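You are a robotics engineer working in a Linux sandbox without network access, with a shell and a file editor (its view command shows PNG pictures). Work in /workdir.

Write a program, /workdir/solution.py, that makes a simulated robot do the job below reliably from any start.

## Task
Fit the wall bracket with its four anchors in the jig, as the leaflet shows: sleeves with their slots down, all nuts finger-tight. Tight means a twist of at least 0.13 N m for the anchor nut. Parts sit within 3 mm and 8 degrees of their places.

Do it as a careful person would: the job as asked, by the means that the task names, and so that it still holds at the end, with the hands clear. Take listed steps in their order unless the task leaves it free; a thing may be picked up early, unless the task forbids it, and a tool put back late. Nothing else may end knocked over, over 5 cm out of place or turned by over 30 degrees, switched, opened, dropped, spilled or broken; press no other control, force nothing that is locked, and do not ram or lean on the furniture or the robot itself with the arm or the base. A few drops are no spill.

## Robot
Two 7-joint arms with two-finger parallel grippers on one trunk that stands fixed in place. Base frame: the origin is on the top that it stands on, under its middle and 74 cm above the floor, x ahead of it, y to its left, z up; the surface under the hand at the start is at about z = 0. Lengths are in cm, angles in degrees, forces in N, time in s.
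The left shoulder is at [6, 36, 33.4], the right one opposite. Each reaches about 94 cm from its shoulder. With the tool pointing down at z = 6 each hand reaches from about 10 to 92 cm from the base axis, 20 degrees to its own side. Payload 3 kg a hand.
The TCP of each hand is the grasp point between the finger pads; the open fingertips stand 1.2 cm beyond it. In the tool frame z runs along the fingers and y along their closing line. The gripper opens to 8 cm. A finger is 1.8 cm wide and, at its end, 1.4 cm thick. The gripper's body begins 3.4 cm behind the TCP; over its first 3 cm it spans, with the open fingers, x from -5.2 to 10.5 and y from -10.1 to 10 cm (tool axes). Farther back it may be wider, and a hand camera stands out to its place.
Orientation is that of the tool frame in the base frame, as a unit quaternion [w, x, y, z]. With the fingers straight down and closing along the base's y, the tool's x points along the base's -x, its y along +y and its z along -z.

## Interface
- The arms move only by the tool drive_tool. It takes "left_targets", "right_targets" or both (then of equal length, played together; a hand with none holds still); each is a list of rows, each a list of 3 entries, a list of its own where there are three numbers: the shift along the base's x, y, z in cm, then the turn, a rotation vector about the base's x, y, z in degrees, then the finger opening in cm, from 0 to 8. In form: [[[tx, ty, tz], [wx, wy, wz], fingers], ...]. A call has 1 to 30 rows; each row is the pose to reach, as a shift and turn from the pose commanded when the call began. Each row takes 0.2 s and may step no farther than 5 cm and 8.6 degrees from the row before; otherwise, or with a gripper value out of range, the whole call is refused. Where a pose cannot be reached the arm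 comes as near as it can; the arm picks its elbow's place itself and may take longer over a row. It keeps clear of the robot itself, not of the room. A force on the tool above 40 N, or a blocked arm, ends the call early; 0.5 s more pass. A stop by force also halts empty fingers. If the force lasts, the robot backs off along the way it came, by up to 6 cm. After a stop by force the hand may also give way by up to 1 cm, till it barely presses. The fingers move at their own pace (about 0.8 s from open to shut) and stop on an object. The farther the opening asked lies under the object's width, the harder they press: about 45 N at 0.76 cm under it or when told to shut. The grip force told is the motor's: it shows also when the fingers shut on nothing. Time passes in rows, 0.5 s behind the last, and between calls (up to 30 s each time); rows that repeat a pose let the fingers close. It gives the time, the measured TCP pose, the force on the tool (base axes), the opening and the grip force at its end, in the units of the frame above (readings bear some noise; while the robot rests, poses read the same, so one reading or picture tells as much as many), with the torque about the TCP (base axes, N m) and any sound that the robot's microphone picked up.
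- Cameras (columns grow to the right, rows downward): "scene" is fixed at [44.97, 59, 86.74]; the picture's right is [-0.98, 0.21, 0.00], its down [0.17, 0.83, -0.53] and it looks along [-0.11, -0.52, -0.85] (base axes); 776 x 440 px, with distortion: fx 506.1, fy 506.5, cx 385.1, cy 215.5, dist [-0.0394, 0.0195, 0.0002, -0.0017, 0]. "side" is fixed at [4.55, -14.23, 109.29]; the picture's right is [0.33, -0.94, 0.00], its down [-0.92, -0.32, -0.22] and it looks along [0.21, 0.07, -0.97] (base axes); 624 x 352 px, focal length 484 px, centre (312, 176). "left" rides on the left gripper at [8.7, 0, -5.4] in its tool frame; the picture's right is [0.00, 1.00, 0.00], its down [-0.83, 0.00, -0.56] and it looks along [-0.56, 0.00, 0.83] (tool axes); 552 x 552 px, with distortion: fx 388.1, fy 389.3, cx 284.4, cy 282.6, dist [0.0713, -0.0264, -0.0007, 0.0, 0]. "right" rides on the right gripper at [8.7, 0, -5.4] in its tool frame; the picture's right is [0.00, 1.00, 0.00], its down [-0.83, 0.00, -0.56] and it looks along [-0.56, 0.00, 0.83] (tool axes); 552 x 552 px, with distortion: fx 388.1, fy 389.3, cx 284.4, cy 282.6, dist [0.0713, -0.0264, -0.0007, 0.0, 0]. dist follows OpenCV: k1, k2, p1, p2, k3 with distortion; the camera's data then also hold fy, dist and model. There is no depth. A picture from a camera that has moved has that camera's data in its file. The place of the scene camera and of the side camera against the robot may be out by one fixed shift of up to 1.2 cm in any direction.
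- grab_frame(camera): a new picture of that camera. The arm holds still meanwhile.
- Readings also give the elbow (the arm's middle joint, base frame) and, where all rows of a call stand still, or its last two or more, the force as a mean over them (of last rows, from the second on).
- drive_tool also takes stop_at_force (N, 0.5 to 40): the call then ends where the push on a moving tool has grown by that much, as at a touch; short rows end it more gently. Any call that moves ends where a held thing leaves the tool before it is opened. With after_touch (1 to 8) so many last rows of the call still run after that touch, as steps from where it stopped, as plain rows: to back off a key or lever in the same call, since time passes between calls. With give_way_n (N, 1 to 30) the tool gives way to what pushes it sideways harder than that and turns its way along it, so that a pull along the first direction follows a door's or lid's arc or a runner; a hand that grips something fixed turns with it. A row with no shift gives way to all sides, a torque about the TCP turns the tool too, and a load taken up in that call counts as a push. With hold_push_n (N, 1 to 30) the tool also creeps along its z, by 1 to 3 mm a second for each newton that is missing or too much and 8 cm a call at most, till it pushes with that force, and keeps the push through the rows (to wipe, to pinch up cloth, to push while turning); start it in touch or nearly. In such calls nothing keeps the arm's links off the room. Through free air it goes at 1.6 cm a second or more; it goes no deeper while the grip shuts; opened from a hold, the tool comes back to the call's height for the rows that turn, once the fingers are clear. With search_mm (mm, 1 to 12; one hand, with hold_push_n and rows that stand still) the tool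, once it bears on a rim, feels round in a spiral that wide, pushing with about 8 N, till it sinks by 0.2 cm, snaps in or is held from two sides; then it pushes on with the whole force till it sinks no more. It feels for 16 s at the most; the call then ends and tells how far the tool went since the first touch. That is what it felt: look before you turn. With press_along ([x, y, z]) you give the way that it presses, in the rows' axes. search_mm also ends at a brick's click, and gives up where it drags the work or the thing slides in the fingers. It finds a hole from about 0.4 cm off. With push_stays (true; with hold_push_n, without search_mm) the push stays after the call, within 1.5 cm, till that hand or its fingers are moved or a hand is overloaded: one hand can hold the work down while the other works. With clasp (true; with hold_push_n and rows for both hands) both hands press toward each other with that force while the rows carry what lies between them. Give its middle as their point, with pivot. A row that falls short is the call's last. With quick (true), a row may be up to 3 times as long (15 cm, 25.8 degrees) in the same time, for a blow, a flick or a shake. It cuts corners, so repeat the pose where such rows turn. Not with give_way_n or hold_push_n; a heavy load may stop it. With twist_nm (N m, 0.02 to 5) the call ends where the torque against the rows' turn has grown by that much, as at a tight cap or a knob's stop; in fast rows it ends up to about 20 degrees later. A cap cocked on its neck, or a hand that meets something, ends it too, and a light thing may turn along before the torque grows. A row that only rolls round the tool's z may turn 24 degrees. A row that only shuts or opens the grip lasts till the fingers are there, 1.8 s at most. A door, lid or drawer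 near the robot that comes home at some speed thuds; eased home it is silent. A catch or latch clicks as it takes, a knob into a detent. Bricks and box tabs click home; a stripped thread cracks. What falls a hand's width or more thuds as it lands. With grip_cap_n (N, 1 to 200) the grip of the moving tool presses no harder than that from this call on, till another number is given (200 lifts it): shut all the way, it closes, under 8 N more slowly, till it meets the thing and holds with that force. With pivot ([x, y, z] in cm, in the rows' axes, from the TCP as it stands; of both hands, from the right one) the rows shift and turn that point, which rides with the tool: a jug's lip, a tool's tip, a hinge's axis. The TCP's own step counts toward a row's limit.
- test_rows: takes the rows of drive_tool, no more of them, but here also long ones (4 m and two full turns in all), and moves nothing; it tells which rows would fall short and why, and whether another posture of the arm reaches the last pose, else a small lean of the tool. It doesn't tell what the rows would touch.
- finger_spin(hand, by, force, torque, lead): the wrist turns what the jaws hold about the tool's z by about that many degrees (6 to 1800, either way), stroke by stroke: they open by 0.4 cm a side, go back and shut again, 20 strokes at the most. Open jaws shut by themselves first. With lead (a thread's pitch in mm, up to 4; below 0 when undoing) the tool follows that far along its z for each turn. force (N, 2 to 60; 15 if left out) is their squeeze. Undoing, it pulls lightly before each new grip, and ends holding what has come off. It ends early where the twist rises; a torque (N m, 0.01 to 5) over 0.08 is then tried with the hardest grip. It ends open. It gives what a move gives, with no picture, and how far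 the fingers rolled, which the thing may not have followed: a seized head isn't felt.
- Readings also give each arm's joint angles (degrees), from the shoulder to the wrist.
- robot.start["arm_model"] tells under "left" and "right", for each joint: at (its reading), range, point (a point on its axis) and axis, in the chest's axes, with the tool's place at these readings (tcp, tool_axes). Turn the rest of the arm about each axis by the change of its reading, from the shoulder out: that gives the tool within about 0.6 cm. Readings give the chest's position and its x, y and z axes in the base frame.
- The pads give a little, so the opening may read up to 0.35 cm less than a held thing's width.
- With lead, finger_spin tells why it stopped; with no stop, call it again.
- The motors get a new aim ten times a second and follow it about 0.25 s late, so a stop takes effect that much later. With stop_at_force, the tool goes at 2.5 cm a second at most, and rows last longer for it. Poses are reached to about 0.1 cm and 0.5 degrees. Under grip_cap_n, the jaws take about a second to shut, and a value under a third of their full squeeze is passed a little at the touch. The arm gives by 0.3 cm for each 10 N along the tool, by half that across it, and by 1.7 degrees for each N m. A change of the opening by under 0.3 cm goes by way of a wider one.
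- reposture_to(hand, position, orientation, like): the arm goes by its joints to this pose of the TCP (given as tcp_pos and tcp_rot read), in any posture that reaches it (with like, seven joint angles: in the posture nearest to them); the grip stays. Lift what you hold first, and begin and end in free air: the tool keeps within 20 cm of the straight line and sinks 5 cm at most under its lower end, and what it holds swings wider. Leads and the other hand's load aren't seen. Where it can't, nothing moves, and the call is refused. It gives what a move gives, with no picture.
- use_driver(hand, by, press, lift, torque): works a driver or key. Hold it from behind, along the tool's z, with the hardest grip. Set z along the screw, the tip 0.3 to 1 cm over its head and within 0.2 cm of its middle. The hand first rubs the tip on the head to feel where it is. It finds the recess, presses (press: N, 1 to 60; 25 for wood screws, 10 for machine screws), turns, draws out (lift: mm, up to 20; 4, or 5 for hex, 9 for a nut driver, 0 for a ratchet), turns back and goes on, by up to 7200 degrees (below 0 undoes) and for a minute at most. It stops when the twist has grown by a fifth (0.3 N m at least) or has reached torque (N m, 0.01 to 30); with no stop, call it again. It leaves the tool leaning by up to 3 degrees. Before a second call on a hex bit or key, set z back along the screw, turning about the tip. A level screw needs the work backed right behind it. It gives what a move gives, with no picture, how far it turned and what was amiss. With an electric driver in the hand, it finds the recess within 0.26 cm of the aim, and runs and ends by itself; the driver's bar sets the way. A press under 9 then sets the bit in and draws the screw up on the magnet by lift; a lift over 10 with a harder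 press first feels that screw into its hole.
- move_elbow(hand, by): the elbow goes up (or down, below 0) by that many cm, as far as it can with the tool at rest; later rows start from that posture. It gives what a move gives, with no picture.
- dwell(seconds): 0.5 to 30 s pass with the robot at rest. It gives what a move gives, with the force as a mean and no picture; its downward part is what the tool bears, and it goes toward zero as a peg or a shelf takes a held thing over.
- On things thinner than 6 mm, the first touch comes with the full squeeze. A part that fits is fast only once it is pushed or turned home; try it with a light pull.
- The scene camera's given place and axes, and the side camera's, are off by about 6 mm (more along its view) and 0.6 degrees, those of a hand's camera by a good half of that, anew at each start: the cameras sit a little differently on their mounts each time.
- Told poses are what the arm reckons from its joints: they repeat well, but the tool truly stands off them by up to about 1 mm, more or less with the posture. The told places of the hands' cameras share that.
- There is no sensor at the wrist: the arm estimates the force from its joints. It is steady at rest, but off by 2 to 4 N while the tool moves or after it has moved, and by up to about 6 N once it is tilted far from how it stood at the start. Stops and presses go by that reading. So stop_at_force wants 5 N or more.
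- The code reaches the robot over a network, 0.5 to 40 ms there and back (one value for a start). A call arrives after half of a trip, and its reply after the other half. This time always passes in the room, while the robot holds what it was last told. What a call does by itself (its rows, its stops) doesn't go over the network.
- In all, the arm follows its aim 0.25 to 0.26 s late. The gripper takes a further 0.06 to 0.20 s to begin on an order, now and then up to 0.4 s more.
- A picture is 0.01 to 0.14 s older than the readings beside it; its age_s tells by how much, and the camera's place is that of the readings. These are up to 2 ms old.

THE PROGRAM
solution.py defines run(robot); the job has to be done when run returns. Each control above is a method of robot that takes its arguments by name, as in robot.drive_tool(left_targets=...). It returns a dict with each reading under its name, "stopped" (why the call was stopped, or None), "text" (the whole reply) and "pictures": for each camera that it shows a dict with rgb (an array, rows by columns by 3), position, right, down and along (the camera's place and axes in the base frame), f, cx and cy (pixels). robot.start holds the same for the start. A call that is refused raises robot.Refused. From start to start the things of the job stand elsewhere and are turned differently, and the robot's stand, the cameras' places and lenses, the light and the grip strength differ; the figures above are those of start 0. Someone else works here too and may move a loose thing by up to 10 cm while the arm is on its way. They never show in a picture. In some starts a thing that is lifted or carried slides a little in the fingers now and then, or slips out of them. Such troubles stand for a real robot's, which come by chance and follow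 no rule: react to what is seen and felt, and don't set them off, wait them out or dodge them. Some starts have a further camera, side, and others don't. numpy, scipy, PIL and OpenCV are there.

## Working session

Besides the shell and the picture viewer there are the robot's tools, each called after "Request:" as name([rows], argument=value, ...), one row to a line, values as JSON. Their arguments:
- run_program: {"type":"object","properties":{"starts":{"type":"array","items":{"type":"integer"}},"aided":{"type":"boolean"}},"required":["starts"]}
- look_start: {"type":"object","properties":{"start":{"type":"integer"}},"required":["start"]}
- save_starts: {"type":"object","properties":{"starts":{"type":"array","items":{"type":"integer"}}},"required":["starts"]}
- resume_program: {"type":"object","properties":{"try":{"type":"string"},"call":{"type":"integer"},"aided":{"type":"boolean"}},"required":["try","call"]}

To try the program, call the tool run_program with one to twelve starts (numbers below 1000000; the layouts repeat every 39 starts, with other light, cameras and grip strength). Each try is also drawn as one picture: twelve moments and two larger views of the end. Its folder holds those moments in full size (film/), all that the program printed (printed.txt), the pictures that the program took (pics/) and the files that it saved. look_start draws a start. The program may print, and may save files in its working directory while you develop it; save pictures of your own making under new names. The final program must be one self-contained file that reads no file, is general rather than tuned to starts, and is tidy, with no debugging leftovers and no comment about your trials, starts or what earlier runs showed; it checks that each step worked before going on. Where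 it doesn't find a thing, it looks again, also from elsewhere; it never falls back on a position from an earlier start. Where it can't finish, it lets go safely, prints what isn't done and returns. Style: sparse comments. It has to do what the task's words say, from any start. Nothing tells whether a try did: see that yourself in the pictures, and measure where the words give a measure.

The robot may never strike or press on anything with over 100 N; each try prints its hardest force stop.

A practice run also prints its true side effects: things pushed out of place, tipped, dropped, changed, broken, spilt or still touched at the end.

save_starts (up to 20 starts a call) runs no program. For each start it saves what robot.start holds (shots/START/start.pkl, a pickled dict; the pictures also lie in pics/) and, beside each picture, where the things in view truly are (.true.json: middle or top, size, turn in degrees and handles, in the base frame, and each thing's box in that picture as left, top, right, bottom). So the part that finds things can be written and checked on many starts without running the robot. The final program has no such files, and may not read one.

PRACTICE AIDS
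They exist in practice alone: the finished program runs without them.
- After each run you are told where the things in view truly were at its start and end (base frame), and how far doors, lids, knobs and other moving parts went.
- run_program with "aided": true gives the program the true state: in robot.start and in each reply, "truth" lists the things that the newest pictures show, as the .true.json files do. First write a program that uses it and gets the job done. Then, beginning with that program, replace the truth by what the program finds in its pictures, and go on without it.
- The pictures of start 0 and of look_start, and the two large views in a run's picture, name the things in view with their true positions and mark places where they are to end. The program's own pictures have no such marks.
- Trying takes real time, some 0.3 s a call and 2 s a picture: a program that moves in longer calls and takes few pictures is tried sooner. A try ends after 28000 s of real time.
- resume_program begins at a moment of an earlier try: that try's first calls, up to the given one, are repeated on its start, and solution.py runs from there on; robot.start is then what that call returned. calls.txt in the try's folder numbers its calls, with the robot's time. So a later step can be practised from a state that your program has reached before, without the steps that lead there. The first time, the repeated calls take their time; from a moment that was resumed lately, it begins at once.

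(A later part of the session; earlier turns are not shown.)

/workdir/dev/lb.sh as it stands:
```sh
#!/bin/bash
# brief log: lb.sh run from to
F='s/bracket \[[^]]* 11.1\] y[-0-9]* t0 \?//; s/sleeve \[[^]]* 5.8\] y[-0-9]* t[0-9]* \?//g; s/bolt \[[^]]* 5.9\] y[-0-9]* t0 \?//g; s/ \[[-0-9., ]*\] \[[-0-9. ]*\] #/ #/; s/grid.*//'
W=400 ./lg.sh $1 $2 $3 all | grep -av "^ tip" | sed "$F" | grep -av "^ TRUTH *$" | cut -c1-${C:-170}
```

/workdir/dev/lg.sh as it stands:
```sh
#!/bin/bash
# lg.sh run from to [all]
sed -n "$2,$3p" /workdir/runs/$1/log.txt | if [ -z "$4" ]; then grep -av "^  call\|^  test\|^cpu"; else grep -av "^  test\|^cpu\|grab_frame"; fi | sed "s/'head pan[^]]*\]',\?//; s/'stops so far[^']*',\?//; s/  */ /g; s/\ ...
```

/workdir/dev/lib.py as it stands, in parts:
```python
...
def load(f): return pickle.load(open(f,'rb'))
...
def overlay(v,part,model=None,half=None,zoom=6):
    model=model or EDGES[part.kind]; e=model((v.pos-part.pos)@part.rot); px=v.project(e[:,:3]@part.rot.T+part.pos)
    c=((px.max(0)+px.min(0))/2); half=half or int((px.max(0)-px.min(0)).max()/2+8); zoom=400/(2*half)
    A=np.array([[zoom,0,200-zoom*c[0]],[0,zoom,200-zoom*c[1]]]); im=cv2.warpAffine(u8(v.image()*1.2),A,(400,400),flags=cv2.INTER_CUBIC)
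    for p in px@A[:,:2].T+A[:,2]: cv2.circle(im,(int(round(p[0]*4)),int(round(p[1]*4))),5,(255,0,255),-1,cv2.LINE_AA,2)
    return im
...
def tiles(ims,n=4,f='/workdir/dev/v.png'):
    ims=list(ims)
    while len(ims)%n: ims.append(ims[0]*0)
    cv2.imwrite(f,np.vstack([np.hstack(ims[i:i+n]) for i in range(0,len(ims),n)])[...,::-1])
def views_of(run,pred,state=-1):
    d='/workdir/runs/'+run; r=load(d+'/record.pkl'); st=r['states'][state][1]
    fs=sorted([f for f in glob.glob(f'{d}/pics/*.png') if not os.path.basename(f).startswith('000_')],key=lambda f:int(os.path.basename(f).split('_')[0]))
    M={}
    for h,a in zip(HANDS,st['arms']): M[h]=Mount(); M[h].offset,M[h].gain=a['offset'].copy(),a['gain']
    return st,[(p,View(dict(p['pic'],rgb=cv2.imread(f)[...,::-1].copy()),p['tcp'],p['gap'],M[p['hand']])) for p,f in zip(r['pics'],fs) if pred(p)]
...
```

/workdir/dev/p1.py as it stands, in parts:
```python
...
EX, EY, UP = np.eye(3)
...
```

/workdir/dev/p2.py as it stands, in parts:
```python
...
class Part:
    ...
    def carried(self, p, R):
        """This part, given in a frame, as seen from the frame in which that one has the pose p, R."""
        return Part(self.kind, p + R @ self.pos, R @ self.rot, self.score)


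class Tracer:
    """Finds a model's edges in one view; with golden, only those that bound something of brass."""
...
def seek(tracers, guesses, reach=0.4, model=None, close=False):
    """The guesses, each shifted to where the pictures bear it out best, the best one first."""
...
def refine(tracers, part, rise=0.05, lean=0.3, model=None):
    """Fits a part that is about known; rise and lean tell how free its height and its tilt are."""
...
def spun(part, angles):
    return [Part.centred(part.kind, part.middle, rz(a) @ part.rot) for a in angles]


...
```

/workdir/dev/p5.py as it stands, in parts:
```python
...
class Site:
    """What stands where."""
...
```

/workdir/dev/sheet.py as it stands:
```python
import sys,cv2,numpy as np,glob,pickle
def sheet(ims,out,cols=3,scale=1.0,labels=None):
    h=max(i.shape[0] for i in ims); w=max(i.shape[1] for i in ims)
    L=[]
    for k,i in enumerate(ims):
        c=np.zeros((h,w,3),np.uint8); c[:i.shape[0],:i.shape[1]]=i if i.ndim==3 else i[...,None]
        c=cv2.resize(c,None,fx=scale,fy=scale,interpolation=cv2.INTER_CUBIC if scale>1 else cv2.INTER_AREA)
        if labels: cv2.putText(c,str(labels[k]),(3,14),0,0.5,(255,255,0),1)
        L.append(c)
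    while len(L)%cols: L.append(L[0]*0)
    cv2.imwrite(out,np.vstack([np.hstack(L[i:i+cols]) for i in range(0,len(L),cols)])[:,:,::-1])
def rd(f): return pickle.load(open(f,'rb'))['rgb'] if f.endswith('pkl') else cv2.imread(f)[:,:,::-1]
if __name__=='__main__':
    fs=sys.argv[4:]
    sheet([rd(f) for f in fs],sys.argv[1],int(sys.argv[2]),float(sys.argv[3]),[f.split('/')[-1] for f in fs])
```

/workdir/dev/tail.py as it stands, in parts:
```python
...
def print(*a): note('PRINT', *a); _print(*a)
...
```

```bash
cd /workdir/dev; grep -an "Trying\|^pick\|^survey\|set aside\|CHECKPOINT.*tighten" /workdir/runs/020_start331/log.txt | sed 's/{.*}//; s/ \[ *[-0-9. ]*\]$//; s/  */ /g' | cut -c1-150 | awk 'NR>22' | head -130
```

```text
432:pick right <bolt [14.38 12.48 5.84] y0 t0 s0.70> yaw 12 pitch 0 cost 0.1
467:pick right <bolt [11.72 8.23 5.81] y0 t0 s0.75> yaw 12 pitch 0 cost 0.12
510:pick right <bolt [19.66 20.94 5.87] y0 t0 s0.60> yaw -36 pitch 20 cost 2.3
561:pick right <sleeve [28.16 10.11 2.98] y-0 t0 s0.65> yaw -204 pitch 0 cost 0.11
597:pick right <sleeve [26.29 0.15 2.96] y-0 t0 s0.71> yaw 84 pitch 0 cost 0.36
636:pick right <sleeve [20.58 -4.05 2.93] y-0 t0 s0.68> yaw -168 pitch 0 cost 0.42
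672:pick left <sleeve [16.96 -3.45 2.94] y-0 t0 s0.71> yaw -156 pitch 0 cost 0.63
717:pick right <bracket [ 42.47 -43.24 2.22] y25 t0 s0.57> yaw 25 pitch 0 cost 0.65
759:pick right <washer [ 24.13 -47.14 2.08] y0 t0 s0.75> yaw -80 pitch 30 cost 4.06
797:pick right <washer [ 23.77 -42.14 2.08] y0 t0 s0.67> yaw -88 pitch 40 cost 5.06
839:pick right <washer [ 23.4 -37.16 2.09] y0 t0 s0.64> yaw -64 pitch 48 cost 5.41
855:PRINT Trying again: a washer cannot be brought to its place as it is held
860:set aside washer [ 34.03 -48.59 1.55] pitch 48
917:survey [ 54.94 -5.49 0. -12. ] <nut [ 15.82 -24.82 0.46] y17 t0 s0.79> <washer [ 34.23 -47.91 0.1 ] y0 t0 s0.79> <nut [ 17.51 -13.16 0.44] y28 t0 
919:pick right <washer [ 34.23 -47.91 0.1 ] y0 t0 s0.79> yaw -8 pitch 0 cost 2.47
941:PRINT Trying again: a washer slipped out of the fingers
994:survey [ 54.94 -5.49 0. -12. ] <nut [ 17.53 -13.18 0.45] y28 t0 s0.77> <nut [ 15.8 -24.83 0.45] y18 t0 s0.76> <nut [ 22.21 -10.49 0.48] y9 t0 s0.7
996:pick right <washer [ 45.12 -31.75 0.12] y0 t0 s0.73> yaw 72 pitch 0 cost 1.86
1016:PRINT Trying again: a washer slipped out of the fingers
1070:survey [ 54.94 -5.49 0. -12. ] <nut [ 17.52 -13.18 0.45] y30 t0 s0.81> <nut [ 15.81 -24.83 0.45] y19 t0 s0.80> <nut [ 22.22 -10.48 0.44] y4 t0 s0
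1072:pick right <washer [ 45.01 -31.73 0.16] y0 t0 s0.73> yaw 72 pitch 0 cost 1.87
1115:pick left <washer [ 23.05 -32.16 2.07] y0 t0 s0.65> yaw -112 pitch -20 cost 4.26
1158:pick left <nut [ 36.08 -30.04 0.49] y31 t0 s0.77> yaw -119 pitch 0 cost 0.3
1238:pick left <nut [ 17.52 -13.18 0.45] y30 t0 s0.81> yaw 0 pitch 0 cost 0.64
1321:pick left <nut [ 15.81 -24.83 0.45] y19 t0 s0.80> yaw -131 pitch -20 cost 1.4
1340:set aside nut [19.99 2.03 1.78] pitch -12
1350:pick left <nut [20.03 2.07 0.5 ] y-30 t0 s0.00> yaw -180 pitch 0 cost 0.1
1360:PRINT Trying again: a nut is no longer where it was
1415:survey [ 54.94 -5.49 0. -12. ] <nut [21.55 10.02 0.48] y22 t0 s0.80> <nut [ 22.25 -10.48 0.48] y1 t0 s0.78>
1417:pick right <nut [21.55 10.02 0.48] y22 t0 s0.80> yaw -248 pitch 0 cost 0.26
1496:pick left <nut [ 22.25 -10.48 0.48] y1 t0 s0.78> yaw 1 pitch -10 cost 2.21
1518:set aside nut [20.14 2. 1.43] pitch -11
1528:pick left <nut [19.97 2.08 0.5 ] y179 t0 s0.00> yaw -91 pitch 0 cost 0.66
1612:CHECKPOINT 48 tighten 0 14 call 1116 clock 1629.8
1634:CHECKPOINT 49 tighten 3 14 call 1131 clock 1646.9
1653:CHECKPOINT 50 tighten 1 14 call 1143 clock 1660.7
1672:CHECKPOINT 51 tighten 2 14 call 1155 clock 1675.2
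1688:CHECKPOINT 52 tighten 0 32 call 1165 clock 1687.3
1708:CHECKPOINT 53 tighten 3 32 call 1178 clock 1701.7
1728:CHECKPOINT 54 tighten 1 32 call 1191 clock 1716.8
1745:CHECKPOINT 55 tighten 2 32 call 1201 clock 1729.9
1786:CHECKPOINT 56 tighten 1 14 call 1223 clock 1756.0
1802:CHECKPOINT 57 tighten 2 14 call 1234 clock 1769.7
1819:CHECKPOINT 58 tighten 1 32 call 1244 clock 1780.9
1838:CHECKPOINT 59 tighten 2 32 call 1257 clock 1794.6
1877:CHECKPOINT 60 tighten 2 14 call 1277 clock 1818.6
1892:CHECKPOINT 61 tighten 2 32 call 1285 clock 1829.7
1926:CHECKPOINT 62 tighten 1 14 call 1300 clock 1848.4
1939:CHECKPOINT 63 tighten 1 32 call 1308 clock 1859.9
1971:CHECKPOINT 64 tighten 1 14 call 1322 clock 1878.5
1987:CHECKPOINT 65 tighten 2 14 call 1333 clock 1892.3
2009:CHECKPOINT 66 tighten 1 32 call 1347 clock 1907.5
2028:CHECKPOINT 67 tighten 2 32 call 1360 clock 1921.1
2064:CHECKPOINT 68 tighten 1 14 call 1377 clock 1942.1
2077:CHECKPOINT 69 tighten 2 14 call 1385 clock 1952.7
2095:CHECKPOINT 70 tighten 1 32 call 1396 clock 1965.0
2112:CHECKPOINT 71 tighten 2 32 call 1408 clock 1978.0
2148:CHECKPOINT 72 tighten 1 14 call 1425 clock 1999.0
2164:CHECKPOINT 73 tighten 2 14 call 1436 clock 2012.7
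2181:CHECKPOINT 74 tighten 1 32 call 1446 clock 2024.3
2197:CHECKPOINT 75 tighten 2 32 call 1456 clock 2035.5
2235:CHECKPOINT 76 tighten 1 14 call 1475 clock 2058.2
2248:CHECKPOINT 77 tighten 2 14 call 1483 clock 2069.0
2268:CHECKPOINT 78 tighten 1 32 call 1496 clock 2083.6
2287:CHECKPOINT 79 tighten 2 32 call 1509 clock 2097.8
2326:CHECKPOINT 80 tighten 2 14 call 1529 clock 2121.4
2344:CHECKPOINT 81 tighten 2 32 call 1540 clock 2135.1
2380:CHECKPOINT 82 tighten 1 14 call 1557 clock 2156.1
2394:CHECKPOINT 83 tighten 2 14 call 1566 clock 2168.0
2414:CHECKPOINT 84 tighten 1 32 call 1579 clock 2182.4
2432:CHECKPOINT 85 tighten 2 32 call 1591 clock 2195.3
2470:CHECKPOINT 86 tighten 1 14 call 1609 clock 2217.6
2483:CHECKPOINT 87 tighten 2 14 call 1617 clock 2228.5
2500:CHECKPOINT 88 tighten 1 32 call 1627 clock 2240.0
2517:CHECKPOINT 89 tighten 2 32 call 1638 clock 2252.1
2553:CHECKPOINT 90 tighten 1 14 call 1655 clock 2273.0
2566:CHECKPOINT 91 tighten 2 14 call 1663 clock 2283.9
2586:CHECKPOINT 92 tighten 1 32 call 1676 clock 2298.2
2602:CHECKPOINT 93 tighten 2 32 call 1686 clock 2309.3
2638:CHECKPOINT 94 tighten 1 14 call 1703 clock 2330.4
2654:CHECKPOINT 95 tighten 2 14 call 1714 clock 2343.8
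2672:CHECKPOINT 96 tighten 1 32 call 1725 clock 2356.2
2687:CHECKPOINT 97 tighten 2 32 call 1735 clock 2367.1
2726:CHECKPOINT 98 tighten 0 14 call 1755 clock 2391.1
2742:CHECKPOINT 99 tighten 1 14 call 1766 clock 2405.0
2755:CHECKPOINT 100 tighten 2 14 call 1774 clock 2415.5
2775:CHECKPOINT 101 tighten 0 32 call 1787 clock 2430.1
2790:CHECKPOINT 102 tighten 1 32 call 1797 clock 2440.7
2805:CHECKPOINT 103 tighten 2 32 call 1806 clock 2451.2
2841:CHECKPOINT 104 tighten 2 14 call 1823 clock 2472.5
2856:CHECKPOINT 105 tighten 2 32 call 1831 clock 2482.6
2893:CHECKPOINT 106 tighten 0 14 call 1849 clock 2505.0
2911:CHECKPOINT 107 tighten 1 14 call 1861 clock 2519.8
2927:CHECKPOINT 108 tighten 2 14 call 1872 clock 2532.9
2947:CHECKPOINT 109 tighten 0 32 call 1885 clock 2547.3
2963:CHECKPOINT 110 tighten 1 32 call 1896 clock 2559.1
2976:CHECKPOINT 111 tighten 2 32 call 1904 clock 2569.2
3015:CHECKPOINT 112 tighten 1 14 call 1924 clock 2592.8
3031:CHECKPOINT 113 tighten 2 14 call 1935 clock 2606.3
3048:CHECKPOINT 114 tighten 1 32 call 1945 clock 2617.7
3063:CHECKPOINT 115 tighten 2 32 call 1955 clock 2628.9
3101:CHECKPOINT 116 tighten 2 14 call 1974 clock 2651.5
3119:CHECKPOINT 117 tighten 2 32 call 1985 clock 2664.9
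3154:CHECKPOINT 118 tighten 2 14 call 2001 clock 2685.1
3169:CHECKPOINT 119 tighten 2 32 call 2009 clock 2695.9
3205:CHECKPOINT 120 tighten 2 14 call 2026 clock 2716.5
3220:CHECKPOINT 121 tighten 2 32 call 2034 clock 2727.0
3257:CHECKPOINT 122 tighten 1 14 call 2052 clock 2748.9
3270:CHECKPOINT 123 tighten 2 14 call 2060 clock 2759.5
3290:CHECKPOINT 124 tighten 1 32 call 2073 clock 2774.0
3306:CHECKPOINT 125 tighten 2 32 call 2083 clock 2785.6
```

```bash
cd /workdir/dev; C=230 ./lb.sh 020_start331 1725 1812 | grep -av "^left dr\|^right dr\|^ left\|^ right"; tail -3 /workdir/runs/020_start331/log.txt | cut -c1-200; python3 - <<'EOF'
import pickle
r=pickle.load(open('/workdir/runs/020_start331/record.pkl','rb'))
for p in r['pics'][::-1]:
    if p['truth'] and sum('nut' in t['name'] for t in p['truth'])>=3:
        for t in p['truth']: print(t['name'],t['centre'],t['yaw'],t['tilt'])
        break
EOF
```

```text
 tight 3 32 1 2.05 20.8 [0.26, 0.04, 0.11]
CHECKPOINT 54 tighten 1 321191 clock 1716.8
 TRUTH washer [35.2, -17.2, 9.3] y-6 t0 nut [35.2, -17.2, 10.0] y-139 t0
 seated? nut 1 [0. -0.05 -0. ] 0.61 0.2 -19.9
 tight 1 32 0 1.94 20.5 [0.15, -0.1, 0.13]
 tight 1 32 1 2.07 21.3 [-0.03, -0.14, 0.06]
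CHECKPOINT 55 tighten 2 321201 clock 1729.9
left rp 1732.1 [28.84 -6.75 20.38] 2.68 0.0 #1203 
 TRUTH washer [28.8, -6.8, 9.3] y-93 t0 
 seated? nut 2 [0.04 0.11 -0.03] 0.56 0.1 -18.5
 tight 2 32 0 1.92 20.7 [-0.05, -0.35, 0.11]
 tight 2 32 1 2.07 20.9 [-0.03, -0.25, -0.01]
left rp 1749.1 [34.43 -16.38 20.95] 2.68 0.0 #1218 
 TRUTH washer [35.2, -17.2, 9.3] y-6 t0 nut [35.2, -17.2, 10.0] y-146 t0
 TRUTH washer [35.2, -6.8, 9.3] y132 t0 nut [35.2, -6.8, 10.0] y-166 t0
left rp 1756.0 [28.14 -15.07 21. ] 2.68 0.0 #1222 
 TRUTH washer [28.8, -17.2, 9.3] y154 t0 nut [28.8, -17.2, 10.0] y76 t0
 seated? nut 0 [-0. 0.01 0.01] 0.67 0.1 14.3
 seated? nut 1 [-0.1 0.1 0.45] 0.67 0.2 -25.6
 seated? nut 2 [0.06 -0.1 0.54] 0.69 0.2 -24.5
 seated? nut 3 [0. -0.03 0.03] 0.66 0.1 19.7
 hanging?
CHECKPOINT 56 tighten 1 141223 clock 1756.0
 TRUTH washer [35.2, -17.2, 9.3] y-6 t0 nut [35.2, -17.2, 10.0] y-146 t0
 seated? nut 1 [0.01 -0.02 0.02] 0.63 0.1 -23.8
 tight 1 14 0 2.01 13.2 [-0.09, -0.08, -0.02]
CHECKPOINT 57 tighten 2 141234 clock 1769.7
left rp 1771.9 [28.9 -6.92 20.41] 2.72 0.1 #1236 
 TRUTH washer [28.8, -6.8, 9.3] y-94 t0 
 seated? nut 2 [0.01 -0.01 -0.02] 0.69 0.1 -24.7
  call left reposture_to 2815.0 [28.55 62.79 42.05] 2.7 0.0 [-0.3, -1.3, -1.8] [-48.6 -38.2  -1.1 141.2  -0.6  77.    0.9] #2105 2849s 
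  call left reposture_to 2818.1 [ 13.95  35.94 100.13] 2.7 0.1 [1.1, 0.2, 0.4] [ -0.5 -44.9  -0.1  59.9   0.6  99.9  -0.1] #2106 2851s 
PRINT Not done: 2 x nut not tightened
wall bracket [32.0, -12.0, 11.1] -91.0 0
anchor bolt [28.8, -17.2, 5.9] -97.0 0
slotted sleeve [35.3, -6.8, 5.8] 35.0 0
anchor washer [28.8, -17.2, 9.3] 154.0 0
anchor bolt [35.2, -6.8, 5.9] -157.0 0
slotted sleeve [35.2, -17.2, 5.8] -113.0 0
anchor washer [28.8, -6.8, 9.3] -95.0 0
anchor bolt [35.2, -17.2, 5.9] -157.0 0
slotted sleeve [28.8, -6.8, 5.8] 38.0 0
anchor washer [35.2, -17.2, 9.3] -7.0 0
anchor bolt [28.8, -6.8, 5.9] -97.0 0
slotted sleeve [28.8, -17.2, 5.8] 60.0 0
anchor washer [35.3, -6.8, 9.3] 131.0 0
anchor nut [35.2, -6.8, 10.0] -166.0 0
anchor nut [28.8, -17.2, 10.0] 76.0 0
anchor nut [35.2, -17.2, 10.0] -148.0 0
```

```bash
cd /workdir/dev; cat lib.py; sed -n '/^class Tracer/,/^def calibrate/p' p2.py; grep -n "LEAST_SEATED\|LEAST_SCORE" p3.py | head -4
```

```text
import pickle,glob,sys,time,json
sys.path.insert(0,'/workdir/dev')
from sheet import sheet
import os
for _f in ('p1','p2','p3','p4','p5','p6'):
    if os.path.exists(f'/workdir/dev/{_f}.py'): exec(compile(open(f'/workdir/dev/{_f}.py').read(),_f+'.py','exec'))
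np.set_printoptions(precision=2,suppress=True,linewidth=200)
def load(f): return pickle.load(open(f,'rb'))
def mkview(f,M):
    p=load(f); h='left' if '_left' in f else 'right'
    v=View(p,p['tcp'][0],p['gap'],M[h]); v.truth=p.get('truth'); v.hand=h; v.file=f; return v
def survey_views(run,pat='*survey.pkl'):
    M={h:Mount() for h in HANDS}; V=[mkview(f,M) for f in sorted(glob.glob(f'{run}/snap_{pat}'))]
    for h in HANDS: balance([v for v in V if v.hand==h])
    return V,M
def u8(a): return np.clip(np.nan_to_num(a),0,255).astype(np.uint8)
def alltruth(V):
    out=[]
    for v in V:
        for t in v.truth or []:
            if not any(o['name']==t['name'] and norm(np.subtract(o['centre'],t['centre']))<.3 for o in out): out.append(t)
    return out
RUNS=[f'../runs/009_start{s}' for s in (81,82,88,92,97,98,110,111,114,115)]
def calibrated(run,pat='*survey.pkl'):
    V,M=survey_views(run,pat); jig,off=load('/workdir/dev/cal009.pkl')[run]
    for h in HANDS: M[h].offset=off[h]
    for v in V: v.update()
    return V,jig
def overlay(v,part,model=None,half=None,zoom=6):
    model=model or EDGES[part.kind]; e=model((v.pos-part.pos)@part.rot); px=v.project(e[:,:3]@part.rot.T+part.pos)
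    c=((px.max(0)+px.min(0))/2); half=half or int((px.max(0)-px.min(0)).max()/2+8); zoom=400/(2*half)
    A=np.array([[zoom,0,200-zoom*c[0]],[0,zoom,200-zoom*c[1]]]); im=cv2.warpAffine(u8(v.image()*1.2),A,(400,400),flags=cv2.INTER_CUBIC)
    for p in px@A[:,:2].T+A[:,2]: cv2.circle(im,(int(round(p[0]*4)),int(round(p[1]*4))),5,(255,0,255),-1,cv2.LINE_AA,2)
    return im
NAME={'anchor nut':'nut','anchor washer':'washer','slotted sleeve':'sleeve','anchor bolt':'bolt','wall bracket':'bracket'}
BASES=[(np.array([6.44,36]),8.0),(np.array([6.44,-36]),8.0),(np.array([.6,0]),6.0)]
VERBOSE=True
def note(*a):
    if VERBOSE: print(*a)
def remarks(r): return ''
def checkpoint(*a): pass
Part.__repr__ = lambda s: '<%s %s y%.0f t%.0f s%.2f>' % (s.kind, s.middle, s.yaw, s.tilt, s.score)
_src=open('/workdir/dev/tail.py').read(); exec(_src[_src.index('def restore'):_src.index('def checkpoint')])
def runview(run,i,state=-1):
    r=load(f'/workdir/runs/{run}/record.pkl'); p=r['pics'][i]; st=r['states'][state][1]
    fs=sorted([f for f in glob.glob(f'/workdir/runs/{run}/pics/*.png') if not os.path.basename(f).startswith('000_')],key=lambda f:int(os.path.basename(f).split('_')[0]))
    M=Mount(); a=st['arms'][HANDS.index(p['hand'])]; M.offset,M.gain=a['offset'],a['gain']
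    v=View(dict(p['pic'],rgb=cv2.imread(fs[i])[...,::-1].copy()),p['tcp'],p['gap'],M); v.rec=p; v.file=fs[i]; v.state=st
    return v
def tiles(ims,n=4,f='/workdir/dev/v.png'):
    ims=list(ims)
    while len(ims)%n: ims.append(ims[0]*0)
    cv2.imwrite(f,np.vstack([np.hstack(ims[i:i+n]) for i in range(0,len(ims),n)])[...,::-1])
def views_of(run,pred,state=-1):
    d='/workdir/runs/'+run; r=load(d+'/record.pkl'); st=r['states'][state][1]
    fs=sorted([f for f in glob.glob(f'{d}/pics/*.png') if not os.path.basename(f).startswith('000_')],key=lambda f:int(os.path.basename(f).split('_')[0]))
    M={}
    for h,a in zip(HANDS,st['arms']): M[h]=Mount(); M[h].offset,M[h].gain=a['offset'].copy(),a['gain']
    return st,[(p,View(dict(p['pic'],rgb=cv2.imread(f)[...,::-1].copy()),p['tcp'],p['gap'],M[p['hand']])) for p,f in zip(r['pics'],fs) if pred(p)]
def runs(n): return [d.split('/')[-1] for d in sorted(glob.glob(f'/workdir/runs/{n}*'))]
class Tracer:
    """Finds a model's edges in one view; with golden, only those that bound something of brass."""

    def __init__(self, view, hidden=None, golden=False):
        self.view, self.free = view, view.open_area()
        if hidden is not None:
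            cv2.fillConvexPoly(self.free, cv2.convexHull(view.project(hidden).astype(np.int32)), 0)
        self.smooth = cv2.GaussianBlur(view.image(), (0, 0), 0.8)
        if golden:
            self.smooth = cv2.GaussianBlur(np.dstack([300 * np.clip(tints(view.image())[0], 0.02, 0.22)] * 3), (0, 0), 1.0)

    def shows(self, p):
        return self.sample(self.free, self.view.project(p + 1.2 * around(4))[None], cv2.INTER_NEAREST).all()

    def locate(self, edges, R, t):
        """Pixels of the edge samples, their outward normals, and which of them are in sight."""
        points = edges[:, :3] @ R.T + t
        pixels = self.view.project(points)
        run = unit(self.view.project(points + 0.01 * edges[:, 3:6] @ R.T) - pixels)
        normals = run[:, ::-1] * [1, -1]
        outward = self.view.project(points + 0.01 * edges[:, 6:9] @ R.T) - pixels
        normals *= np.where((outward * normals).sum(1) < 0, -1, 1)[:, None]
        return pixels, normals, self.sample(self.free, pixels[:, None], cv2.INTER_NEAREST)[:, 0] > 0

    @staticmethod
    def sample(raster, pixels, how=cv2.INTER_LINEAR):
        return cv2.remap(raster, pixels.astype(np.float32), None, how)

    def step(self, pixels, normals, signs):
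        """The contrast across each edge, for pixels of shape (edges, trials, 2)."""
        half = 0.5 * normals[:, None]
        change = self.sample(self.smooth, pixels + half) - self.sample(self.smooth, pixels - half)
        return np.where(np.abs(signs[:, None]) != 1, norm(change) / 1.73, change.mean(2) * signs[:, None])

    def score(self, edges, R, t, shifts):
        """How well the picture bears the model out at each shift (summed), and the number of samples."""
        if len(edges) < 4:
            return np.zeros(len(shifts)), 0
        pixels, normals, seen = self.locate(edges, R, t)
        if seen.sum() < 4:
            return np.zeros(len(shifts)), 0
        edges, pixels, normals = edges[seen], pixels[seen], normals[seen]
        points = edges[:, :3] @ R.T + t
        slope = np.stack([self.view.project(points + 0.1 * axis) - pixels for axis in np.eye(3)], 1) * 10
        pixels = pixels[:, None] + shifts @ slope
        across = self.step(pixels, normals, edges[:, 9])
        along = self.step(pixels, normals[:, ::-1] * [1, -1], np.zeros(len(edges)))
        blank = edges[:, 9] == BLANK
        clean = np.maximum(np.where(blank[:, None], np.hypot(across, along) - 3, across - 0.8 * along - 0.5), 0)
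        return np.where(blank, -1.5, 1) @ (clean / (clean + 4)), (~blank).sum()

    def trace(self, edges, R, t, reach):
        """The clearest edge within reach (pixels) of each sample, with its normal and weight."""
        pixels, normals, seen = self.locate(edges, R, t)
        offsets = np.arange(-reach, reach + 0.01, 0.25)
        contrast = self.step(pixels[:, None] + offsets[:, None] * normals[:, None], normals, edges[:, 9])
        contrast = cv2.GaussianBlur(contrast.astype(np.float32), (7, 1), 1.5)
        before, here, after = contrast[:, :-2], contrast[:, 1:-1], contrast[:, 2:]
        peaks = np.where((here >= before) & (here > after), here * (1 - 0.6 * (offsets[1:-1] / reach) ** 2), 0)
        best = np.arange(len(edges)), peaks.argmax(1)
        a, b, c = before[best], here[best], after[best]
        offset = offsets[1:-1][best[1]] + 0.125 * (a - c) / np.minimum(a - 2 * b + c, -1e-6)
        strength = np.maximum(peaks[best] - 1.5, 0) * seen * (edges[:, 9] != BLANK)
        return pixels + offset.clip(-reach, reach)[:, None] * normals, normals, strength / (strength + 4)


def fit(tracers, model, place, guess, spread, reaches=(4, 2.5, 2), start=None):
    """Robust least squares of place(x, view) -> (R, t) on the traced edges; spread is each number's prior."""
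    guess, spread = np.array(guess, float), np.array(spread, float)
    x = guess if start is None else np.array(start, float)
    for reach in reaches:
        marks = []
        for tracer in tracers:
            R, t = place(x, tracer.view)
            edges = model((tracer.view.pos - t) @ R)
            marks.append((tracer.view, edges[:, :3], *tracer.trace(edges, R, t, reach)))

        def misses(y):
            poses = ((view, *place(y, view), points, found, normals) for view, points, found, normals, _ in marks)
            return np.concatenate([((view.project(points @ R.T + t) - found) * normals).sum(1)
                                   for view, R, t, points, found, normals in poses])

        miss, trust = misses(x), np.concatenate([mark[-1] for mark in marks])
        J = np.stack([(misses(x + 0.01 * step) - miss) / 0.01 for step in np.diag(spread)], 1)
        off, step = (x - guess) / spread, np.zeros(len(x))
        for _ in range(8):
            weighted = J.T * (trust / (1 + ((miss + J @ step) / max(0.5, reach / 3)) ** 2))
            step = -np.linalg.solve(weighted @ J + np.eye(len(x)), weighted @ miss + off)
        x = x + step * spread
    return x


def support(tracers, model, place, x, shifts=np.zeros((1, 3))):
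    """The share of the model's outline that the pictures bear out, for each shift."""
    total, count, full = 0, 0, 0
    for tracer in tracers:
        R, t = place(x, tracer.view)
        edges = model((tracer.view.pos - t) @ R)
        score, seen = tracer.score(edges, R, t, shifts)
        total, count, full = total + score, count + seen, max(full, len(edges))
    return total / max(count, 0.6 * full, 1)


def upright(x, view=None):
    return rz(x[3]), np.array(x[:3])


def calibrate(views, jig):
121:LEAST_SEATED = {'bolt': 0.36, 'sleeve': 0.33, 'bracket': 0.35, 'washer': 0.57, 'nut': 0.48}
122:LEAST_SCORE = {'bolt': 0.32, 'sleeve': 0.42, 'bracket': 0.35, 'washer': 0.48, 'nut': 0.45}
152:                if wanted[part.kind] and part.score > LEAST_SCORE[part.kind] and not self.taken(part.middle):
```

```bash
cd /workdir/dev; sed -n '/^def seek/,/^def slot_side/p' p2.py; sed -n '/^def nut_edges/,/^def [a-m]/p' p2.py | head -40; cat > t.py <<'EOF'
from lib import *
import lib
st,V=views_of('020_start331',lambda p:1214<=p['call']<=1223 and 'inspect' in p['by'],56)
print(len(V))
site=Site(); site.jig=st['jig']; site.lean=st['lean']; jig=st['arms'][0]['jig']
T=[Tracer(v) for p,v in V]; ims=[]
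for c in (1,2):
    seat=site.seat('nut',c,jig)
    for rise in (0,.5):
        g=[x.carried(rise*UP,np.eye(3)) for x in spun(seat,range(0,60,10))]
        part=refine(T,seek(T,g,.25)[0],.1,.5); print(c,rise,part.middle-seat.middle,part.score)
        if c==1: ims+=[overlay(t.view,part,half=40) for t in T]
tiles(ims,3)
EOF
python3 t.py
```

```text
def seek(tracers, guesses, reach=0.4, model=None, close=False):
    """The guesses, each shifted to where the pictures bear it out best, the best one first."""
    step = 0.06 if close else max(0.08, reach / 6)
    shifts, out = lattice((reach, step), (reach, step), (0, 1)), []
    for part in guesses:
        scores = support(tracers, model or model_of(part), lambda x, view: (part.rot, part.pos), None, shifts)
        scores -= 0.08 * close * norm(shifts)
        out.append(Part(part.kind, part.pos + shifts[scores.argmax()], part.rot, scores.max()))
    return sorted(out, key=lambda part: -part.score)


def refine(tracers, part, rise=0.05, lean=0.3, model=None):
    """Fits a part that is about known; rise and lean tell how free its height and its tilt are."""
    model = model or model_of(part)

    def place(x, view=None):
        R = turn(x[3:], 1) @ part.rot
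        return R, part.middle + x[:3] - R[:, 2] * LENGTH[part.kind] / 2

    x = fit(tracers, model, place, np.zeros(6), [0.3, 0.3, rise, lean, lean, 8], (3.5, 2.5, 2))
    return Part(part.kind, *place(x)[::-1], support(tracers, model, place, x)[0])


def spun(part, angles):
    return [Part.centred(part.kind, part.middle, rz(a) @ part.rot) for a in angles]


def flipped(part):
    return Part.centred(part.kind, part.middle, part.rot @ turn(EX, 180), part.score)


def slot_side(tracers, sleeve):
def nut_edges(eye):
    return np.vstack([hexagon(0, 1, eye), bore(0.6, 0, 1, eye)])


def bracket_edges(eye):
3
1 0 [-0.01 -0.    0.06] 0.6150091287177093
1 0.5 [-0.1   0.1   0.45] 0.6683279504884755
2 0 [ 0.02 -0.01  0.14] 0.6782698422892345
2 0.5 [ 0.06 -0.09  0.53] 0.6723540792471701
```

View /workdir/dev/v.png

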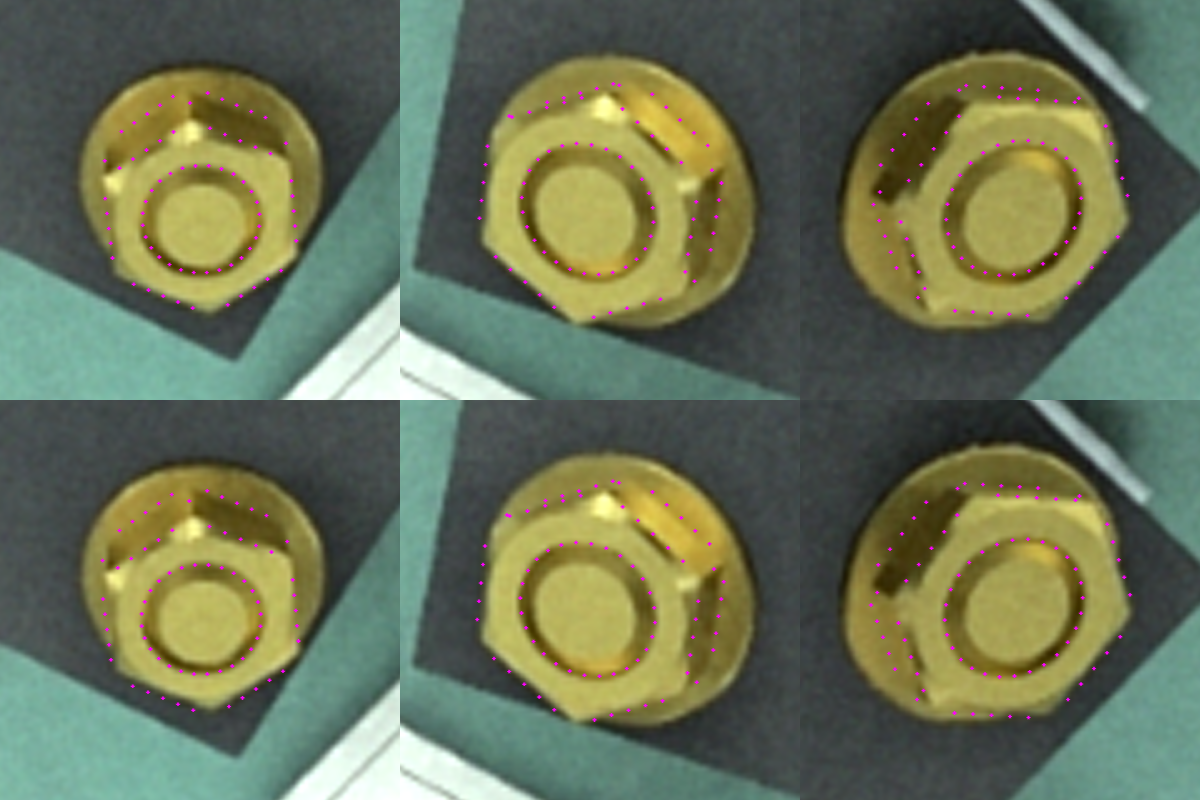

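```bash
cd /workdir/dev; grep -an "Trying\|^pick\|^survey\|set aside\|lowered" /workdir/runs/020_start342/log.txt | sed 's/{.*}//; s/ \[ *[-0-9. ]*\]$//; s/  */ /g' | cut -c1-170 | head -50
```

```text
74:survey [61.83 -6.96 0. 0. ] <bolt [13.71 -0.56 5.76] y0 t0 s0.75> <bolt [14.24 4.42 5.76] y0 t0 s0.74> <bolt [14.8 9.39 5.83] y0 t0 s0.73> <bolt [15.37 14.35 5.83] y-0
76:pick left <sleeve [ 30.13 -14.13 4.15] y-0 t0 s0.73> yaw -36 pitch 0 cost 0.17
94:set aside sleeve [46.18 -2.04 5.1 ] pitch 0
102:pick left <bolt [13.71 -0.56 5.76] y0 t0 s0.75> yaw -48 pitch 0 cost 0.21
129: lowered bolt 0 short -0.14 off
139:pick right <bolt [15.37 14.35 5.83] y-0 t0 s0.64> yaw -228 pitch 0 cost 0.6
171: lowered bolt 1 short -0.13 off
181:pick right <bolt [14.24 4.42 5.76] y0 t0 s0.74> yaw -228 pitch 0 cost 0.13
197:PRINT Trying again: a bolt slipped out of the fingers
248:survey [61.83 -6.96 0. 0. ] <bolt [14.75 9.38 5.78] y0 t0 s0.69> <bracket [ 42.35 -25.6 2.22] y94 t0 s0.62> <sleeve [30.94 7.69 2.93] y-0 t0 s0.71> <sleeve [46.1 -1.9
250:pick right <bolt [14.75 9.38 5.78] y0 t0 s0.69> yaw 0 pitch 0 cost 0.61
279: lowered bolt 2 short 1.42 off
291: lowered bolt 2 short 1.3 off
303: lowered bolt 2 short 1.63 off
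313: lowered bolt 2 short 1.69 off
325: lowered bolt 2 short 1.58 off
337: lowered bolt 2 short 1.64 off
339:PRINT Trying again: a bolt did not go into its place
344:set aside bolt [22.08 4.04 7.16] pitch 5
399:survey [61.83 -6.96 0. 0. ] <bolt [21.81 4.27 4.63] y0 t0 s0.75> <bracket [ 42.35 -25.62 2.17] y94 t0 s0.51> <sleeve [30.95 7.68 2.94] y-0 t0 s0.71> <sleeve [34.53 1.
401:pick left <bolt [21.81 4.27 4.63] y0 t0 s0.75> yaw -36 pitch 0 cost 0.53
427: lowered bolt 2 short 1.26 off
436: lowered bolt 2 short 1.28 off
448: lowered bolt 2 short 1.36 off
460: lowered bolt 2 short 1.54 off
478: lowered bolt 2 short 1.4 off
498: lowered bolt 2 short 1.63 off
500:PRINT Trying again: a bolt did not go into its place
505:set aside bolt [21.97 4.08 6.66] pitch 1
559:survey [61.83 -6.96 0. 0. ] <bolt [21.56 4.39 4.63] y0 t0 s0.67> <bracket [ 42.35 -25.61 2.3 ] y94 t0 s0.62> <sleeve [30.97 7.69 2.95] y-0 t0 s0.66> <sleeve [46.09 -1
561:pick left <nut [ 16.25 -25.2 0.44] y-1 t0 s0.79> yaw -121 pitch -20 cost 2.26
582:set aside nut [44.05 16.14 1.64] pitch -23
592:pick left <bolt [21.56 4.39 4.63] y0 t0 s0.67> yaw -132 pitch 0 cost 0.49
618: lowered bolt 2 short 1.31 off
630: lowered bolt 2 short 1.37 off
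642: lowered bolt 2 short 1.53 off
652: lowered bolt 2 short 0.3 off
682:PRINT Trying again: a bolt is not in its place
732:survey [61.83 -6.96 0. 0. ] <bracket [ 42.36 -25.6 2.24] y94 t0 s0.57> <sleeve [34.56 1.27 2.98] y-0 t0 s0.68> <sleeve [30.97 7.66 2.96] y0 t0 s0.67> <sleeve [46.06 -
734:pick left <bolt [23.35 2.73 0.63] y-171 t91 s0.49> yaw 9 pitch 0 cost 4.25
764: lowered bolt 2 short -0.02 off
785:PRINT Trying again: no hand can get at a bolt
836:survey [61.83 -6.96 0. 0. ] <bracket [ 42.37 -25.62 2.22] y94 t0 s0.60> <sleeve [30.94 7.69 2.95] y-0 t0 s0.71> <sleeve [46.1 -1.94 3. ] y-0 t0 s0.67> <sleeve [46.83 
838:PRINT Trying again: no hand can get at a bolt
889:survey [61.83 -6.96 0. 0. ] <bracket [ 42.37 -25.61 2.2 ] y94 t0 s0.53> <sleeve [30.96 7.66 2.96] y-0 t0 s0.72> <sleeve [34.55 1.28 2.95] y-0 t0 s0.64> <sleeve [46.1 
891:PRINT Trying again: no hand can get at a bolt
942:survey [61.83 -6.96 0. 0. ] <bracket [ 42.35 -25.61 2.3 ] y94 t0 s0.62> <sleeve [30.97 7.68 2.95] y-0 t0 s0.66> <sleeve [46.09 -1.95 3.01] y-0 t0 s0.65> <sleeve [34.5
944:PRINT Trying again: no hand can get at a bolt
995:survey [61.83 -6.96 0. 0. ] <bracket [ 42.36 -25.62 2.28] y94 t0 s0.56> <sleeve [34.55 1.27 2.94] y-0 t0 s0.67> <sleeve [30.97 7.67 2.95] y0 t0 s0.66> <sleeve [46.06 
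997:PRINT Trying again: no hand can get at a bolt
```

```bash
cd /workdir/dev; C=200 ./lb.sh 020_start342 181 199; sed -n 248p ../runs/020_start342/log.txt | sed 's/{.*}//; s/  */ /g' | tr '<' '\n' | grep -a bolt;  C=200 ./lb.sh 020_start342 250 282; sed -n 399p ../runs/020_start342/log.txt | sed 's/{.*}//; s/  */ /g' | tr '<' '\n' | grep -a bolt; python3 - <<'EOF'
import pickle
r=pickle.load(open('/workdir/runs/020_start342/record.pkl','rb'))
last=None
for i,p in enumerate(r['pics']):
    b=[(t['centre'],t['tilt']) for t in p['truth'] or [] if 'bolt' in t['name'] and t['centre'][2]<5.5]
    if b and b!=last: print(i,p['call'],p['by'][-2:],b); last=b
EOF
```

```text
pick right <bolt [14.24 4.42 5.76] y0 t0 s0.74> yaw -228 pitch 0 cost 0.13 [78.48 -12.49 -0. 151.96 0. 40.53 -53.52]
right dr 209.1 [35.18 -17.2 17.59] 2.52 0.0 #137 
right rp 211.2 [14.2 4.43 21.49] 2.52 0.0 #138 
 seen <bolt [14.13 4.41 5.76] y0 t0 s0.75> [-0.11 -0. 0. ]
right dr 212.6 [14.2 4.35 12.87] 2.52 0.0 #141 
 seen <bolt [14.14 4.42 5.77] y-0 t0 s0.74> [-0.1 -0. 0.01]
right dr 213.6 [14.14 4.45 12.25] 2.52 0.1 #143 
right dr 215.9 [14.09 4.39 9.67] 2.52 0.1 #144 
right dr 216.8 [14.08 4.39 9.67] 1.11 34.8 #145 
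right dr 218.7 [14.2 4.43 21.53] 1.11 35.3 #146 
right dr 220.5 [28.78 -6.83 21.46] 0.0 26.0 #147 ['heard: thud']
PRINT Trying again: a bolt slipped out of the fingers
right dr 221.6 [28.78 -6.83 21.46] 2.1 0.0 #148 
right dr 222.5 [28.78 -6.83 21.46] 2.1 0.0 #149 
bolt [14.75 9.38 5.78] y0 t0 s0.69> 
bolt [ 30.01 -10.51 1.83] y-84 t93 s0.44> 
pick right <bolt [14.75 9.38 5.78] y0 t0 s0.69> yaw 0 pitch 0 cost 0.61 [79.1 -4.38 0. 142.94 0. 41.44 79.1 ]
left rp 276.2 [28.5 62.79 41.99] 1.91 0.1 #188 
left rp 279.2 [13.85 36.02 100.06] 1.91 0.1 #189 
right rp 282.2 [28.51 -62.84 41.97] 2.1 0.0 #190 
right rp 286.5 [14.68 9.42 21.46] 2.1 0.2 #191 
right dr 287.4 [14.73 9.39 21.5 ] 2.5 0.0 #193 
 seen <bolt [14.76 9.36 5.78] y0 t0 s0.65> [0.01 -0.02 -0. ]
right dr 288.8 [14.75 9.33 12.88] 2.5 0.2 #195 
 seen <bolt [14.77 9.33 5.79] y0 t0 s0.64> [0.02 -0.05 0.02]
right dr 289.8 [14.85 9.32 12.31] 2.5 0.0 #197 
right dr 292.1 [14.77 9.37 9.62] 2.5 0.0 #198 
right dr 293.2 [14.77 9.37 9.62] 1.11 35.3 #199 
right dr 295.2 [14.77 9.3 21.59] 1.11 35.3 #200 
right dr 297.1 [28.73 -6.9 21.41] 1.11 35.5 #201 
 TRUTH bolt [28.7, -6.9, 17.6] y-105 t0 bolt [29.9, -10.6, 2.5] y-7 t100
 in fingers bolt [-0.02 -0.04 0. 0.16 -0.29 -15.72] 0.46 
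right dr 300.9 [28.73 -6.74 21.42] 1.11 34.8 #203 
right dr 302.2 [28.94 -6.65 11.82] 1.11 35.4 #204 
right dr 303.1 [28.85 -6.65 11.58] 1.11 34.9 #205 
right dr 304.0 [28.78 -6.75 11.27] 1.09 34.9 #206 
right dr 304.9 [28.79 -6.7 11.26] 1.11 34.9 #207 
right dr 306.0 [28.75 -6.67 11.16] 1.11 34.8 #208 ["stopped in row 3 (right hand): touch
 lowered bolt 2 short 1.42 off [-0.03 0.11]
right dr 307.7 [28.74 -6.74 21.44] 1.11 35.4 #209 
 TRUTH bolt [28.7, -6.7, 18.5] y-91 t1 bolt [29.9, -10.7, 2.5] y9 t99
bolt [21.81 4.27 4.63] y0 t0 s0.75> 
bolt [ 30.44 -10.45 2.26] y-68 t97 s0.58> 
44 151 ['inspect', 'views_of_jig'] [([29.9, -10.6, 2.5], 100)]
64 210 ['line_up', 'check_load'] [([29.9, -10.7, 2.5], 99)]
65 218 ['line_up', 'check_load'] [([30.3, -10.6, 2.5], 99)]
66 226 ['line_up', 'check_load'] [([30.0, -10.7, 2.5], 99)]
67 232 ['line_up', 'check_load'] [([30.0, -10.6, 2.5], 99)]
68 240 ['line_up', 'check_load'] [([30.1, -10.6, 2.5], 99)]
69 249 ['set_aside', 'check_load'] [([30.4, -10.5, 2.5], 99)]
70 257 ['inspect', 'views_of_jig'] [([21.8, 4.2, 4.7], 0), ([30.4, -10.5, 2.5], 99)]
89 305 ['line_up', 'check_load'] [([30.4, -10.5, 2.5], 99)]
90 313 ['line_up', 'check_load'] [([30.7, -10.4, 2.5], 100)]
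91 318 ['line_up', 'check_load'] [([30.5, -10.4, 2.5], 100)]
92 326 ['line_up', 'check_load'] [([31.2, -10.1, 2.5], 99)]
93 334 ['line_up', 'check_load'] [([31.1, -10.1, 2.5], 99)]
95 344 ['line_up', 'check_load'] [([30.5, -10.4, 2.5], 100)]
98 365 ['inspect', 'views_of_jig'] [([21.5, 4.2, 4.7], 0), ([30.5, -10.4, 2.5], 100)]
120 434 ['line_up', 'check_load'] [([30.5, -10.4, 2.5], 100)]
121 442 ['line_up', 'check_load'] [([31.1, -10.1, 2.5], 99)]
122 450 ['line_up', 'check_load'] [([30.8, -10.3, 2.5], 99)]
123 458 ['line_up', 'check_load'] [([29.8, -10.7, 2.5], 99)]
124 465 ['install', 'confirm'] [([23.3, 2.6, 0.8], 92), ([30.0, -10.6, 2.6], 100)]
147 528 ['line_up', 'check_load'] [([30.0, -10.6, 2.6], 100)]
148 537 ['install', 'confirm'] [([29.0, -11.4, 2.0], 92)]
```

```bash
cd /workdir/dev; cat slips.py; for r in 016 017 018 020; do python3 slips.py $r | cut -c1-220; done; grep -n "^JIG_HALF\|^PLATE_HALF\|JIG_HALF.*=\|PLATE_HALF.*=\|^SEAT\|^CORNERS" p2.py | head
```

```text
import glob,re,sys
for d in sorted(sum([glob.glob('../runs/%s*'%a) for a in sys.argv[1:]],[])):
    try: L=open(d+'/log.txt',errors='ignore').read().split('\n')
    except: continue
    for i,l in enumerate(L):
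        if l.startswith('PRINT') and 'slipped' in l:
            k=max(j for j in range(i) if L[j].startswith('pick')); C=[x for x in L[k:i] if x.startswith('  call') and 'grab' not in x]
            def f(x):
                m=re.match(r'\s*call \w+ (\w+) (\S+) \[([^]]*)\] (\S+) (\S+)',x); return m.group(1)[:2],float(m.group(2)),[round(float(v)) for v in m.group(3).split()],float(m.group(4)),float(m.group(5))
            C=[f(x) for x in C]; g=next((j for j,c in enumerate(C) if c[4]>10),0)
            sv=next((x for x in L[i:] if x.startswith('survey')),''); kind=l.split()[4]
            P=[re.sub(r'\s+',' ',p) for p in re.findall(r'<%s ([^>]*)>'%kind,sv)]
            print(d[8:],kind,'dt %.1f'%(C[-1][1]-C[g][1]),'moves',len(C)-1-g,C[-1][0],C[g][2],'->',C[-1][2],[p for p in P if not re.search(r' t[01] ',p)])
018_start223 bolt dt 1.9 moves 1 dr [25, 51, 10] -> [25, 51, 22] []
018_start223 washer dt 9.0 moves 7 dr [18, -12, 3] -> [29, 13, 12] []
018_start224 bolt dt 49.3 moves 30 dr [24, 38, 10] -> [29, 13, 21] []
018_start225 sleeve dt 2.2 moves 1 dr [30, -14, 6] -> [30, -14, 18] ['[ 33.14 -12.78 1.97] y21 t89 s0.61']
018_start226 washer dt 4.1 moves 3 re [44, -6, 1] -> [41, -5, 21] []
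018_start226 washer dt 1.5 moves 1 dr [44, -3, 1] -> [44, -3, 11] []
018_start251 bolt dt 1.8 moves 1 dr [20, 26, 10] -> [20, 26, 21] []
018_start251 nut dt 5.9 moves 3 re [19, -20, 1] -> [31, -5, 22] []
018_start251 nut dt 2.1 moves 1 dr [44, 22, 1] -> [44, 22, 17] []
018_start251 nut dt 7.1 moves 3 re [14, 1, 1] -> [24, 1, 21] []
018_start251 nut dt 3.3 moves 2 dr [18, 9, 1] -> [18, 9, 21] []
018_start251 nut dt 2.2 moves 1 dr [38, -10, 1] -> [38, -10, 17] []
018_start256 nut dt 5.3 moves 3 re [33, -20, 1] -> [25, 23, 21] []
020_start331 sleeve dt 1.8 moves 1 dr [32, -7, 6] -> [32, -7, 18] []
020_start331 washer dt 5.2 moves 3 re [34, -48, 1] -> [44, -30, 21] []
020_start331 washer dt 2.0 moves 1 dr [45, -32, 1] -> [45, -32, 16] []
020_start337 bolt dt 6.1 moves 3 re [29, 46, 10] -> [29, 8, 25] ['[23.47 8.61 0.83] y-5 t89 s0.38']
020_start337 nut dt 7.1 moves 3 re [28, -12, 1] -> [35, 2, 21] []
020_start342 bolt dt 3.7 moves 2 dr [14, 4, 10] -> [29, -7, 21] ['[ 30.01 -10.51 1.83] y-84 t93 s0.44']
101:JIG_HALF, SOCKET_RADIUS, SOCKET_TOP = np.array([6.1, 8.88]), 1.84, 2.2
102:CORNERS = np.array([[3.2, 5.2, 0], [3.2, -5.2, 0], [-3.2, 5.2, 0], [-3.2, -5.2, 0]])
104:PLATE_HALF, PLATE_TOP, LUG_TOP = np.array([4.8, 7.0]), 0.4, 4.6
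107:SEAT = {'bolt': DECK, 'sleeve': 2.8, 'bracket': 8.8, 'washer': 9.2, 'nut': 9.45}Traceback (most recent call last):
  File "/workdir/dev/slips.py", line 10, in <module>
    C=[f(x) for x in C]; g=next((j for j,c in enumerate(C) if c[4]>10),0)
       ~^^^
  File "/workdir/dev/slips.py", line 9, in f
    m=re.match(r'\s*call \w+ (\w+) (\S+) \[([^]]*)\] (\S+) (\S+)',x); return m.group(1)[:2],float(m.group(2)),[round(float(v)) for v in m.group(3).split()],float(m.group(4)),float(m.group(5))
                                                                                                                                                                              ~~~~~^^^^^^^^^^^^
ValueError: could not convert string to float: '[-0.9,'
```

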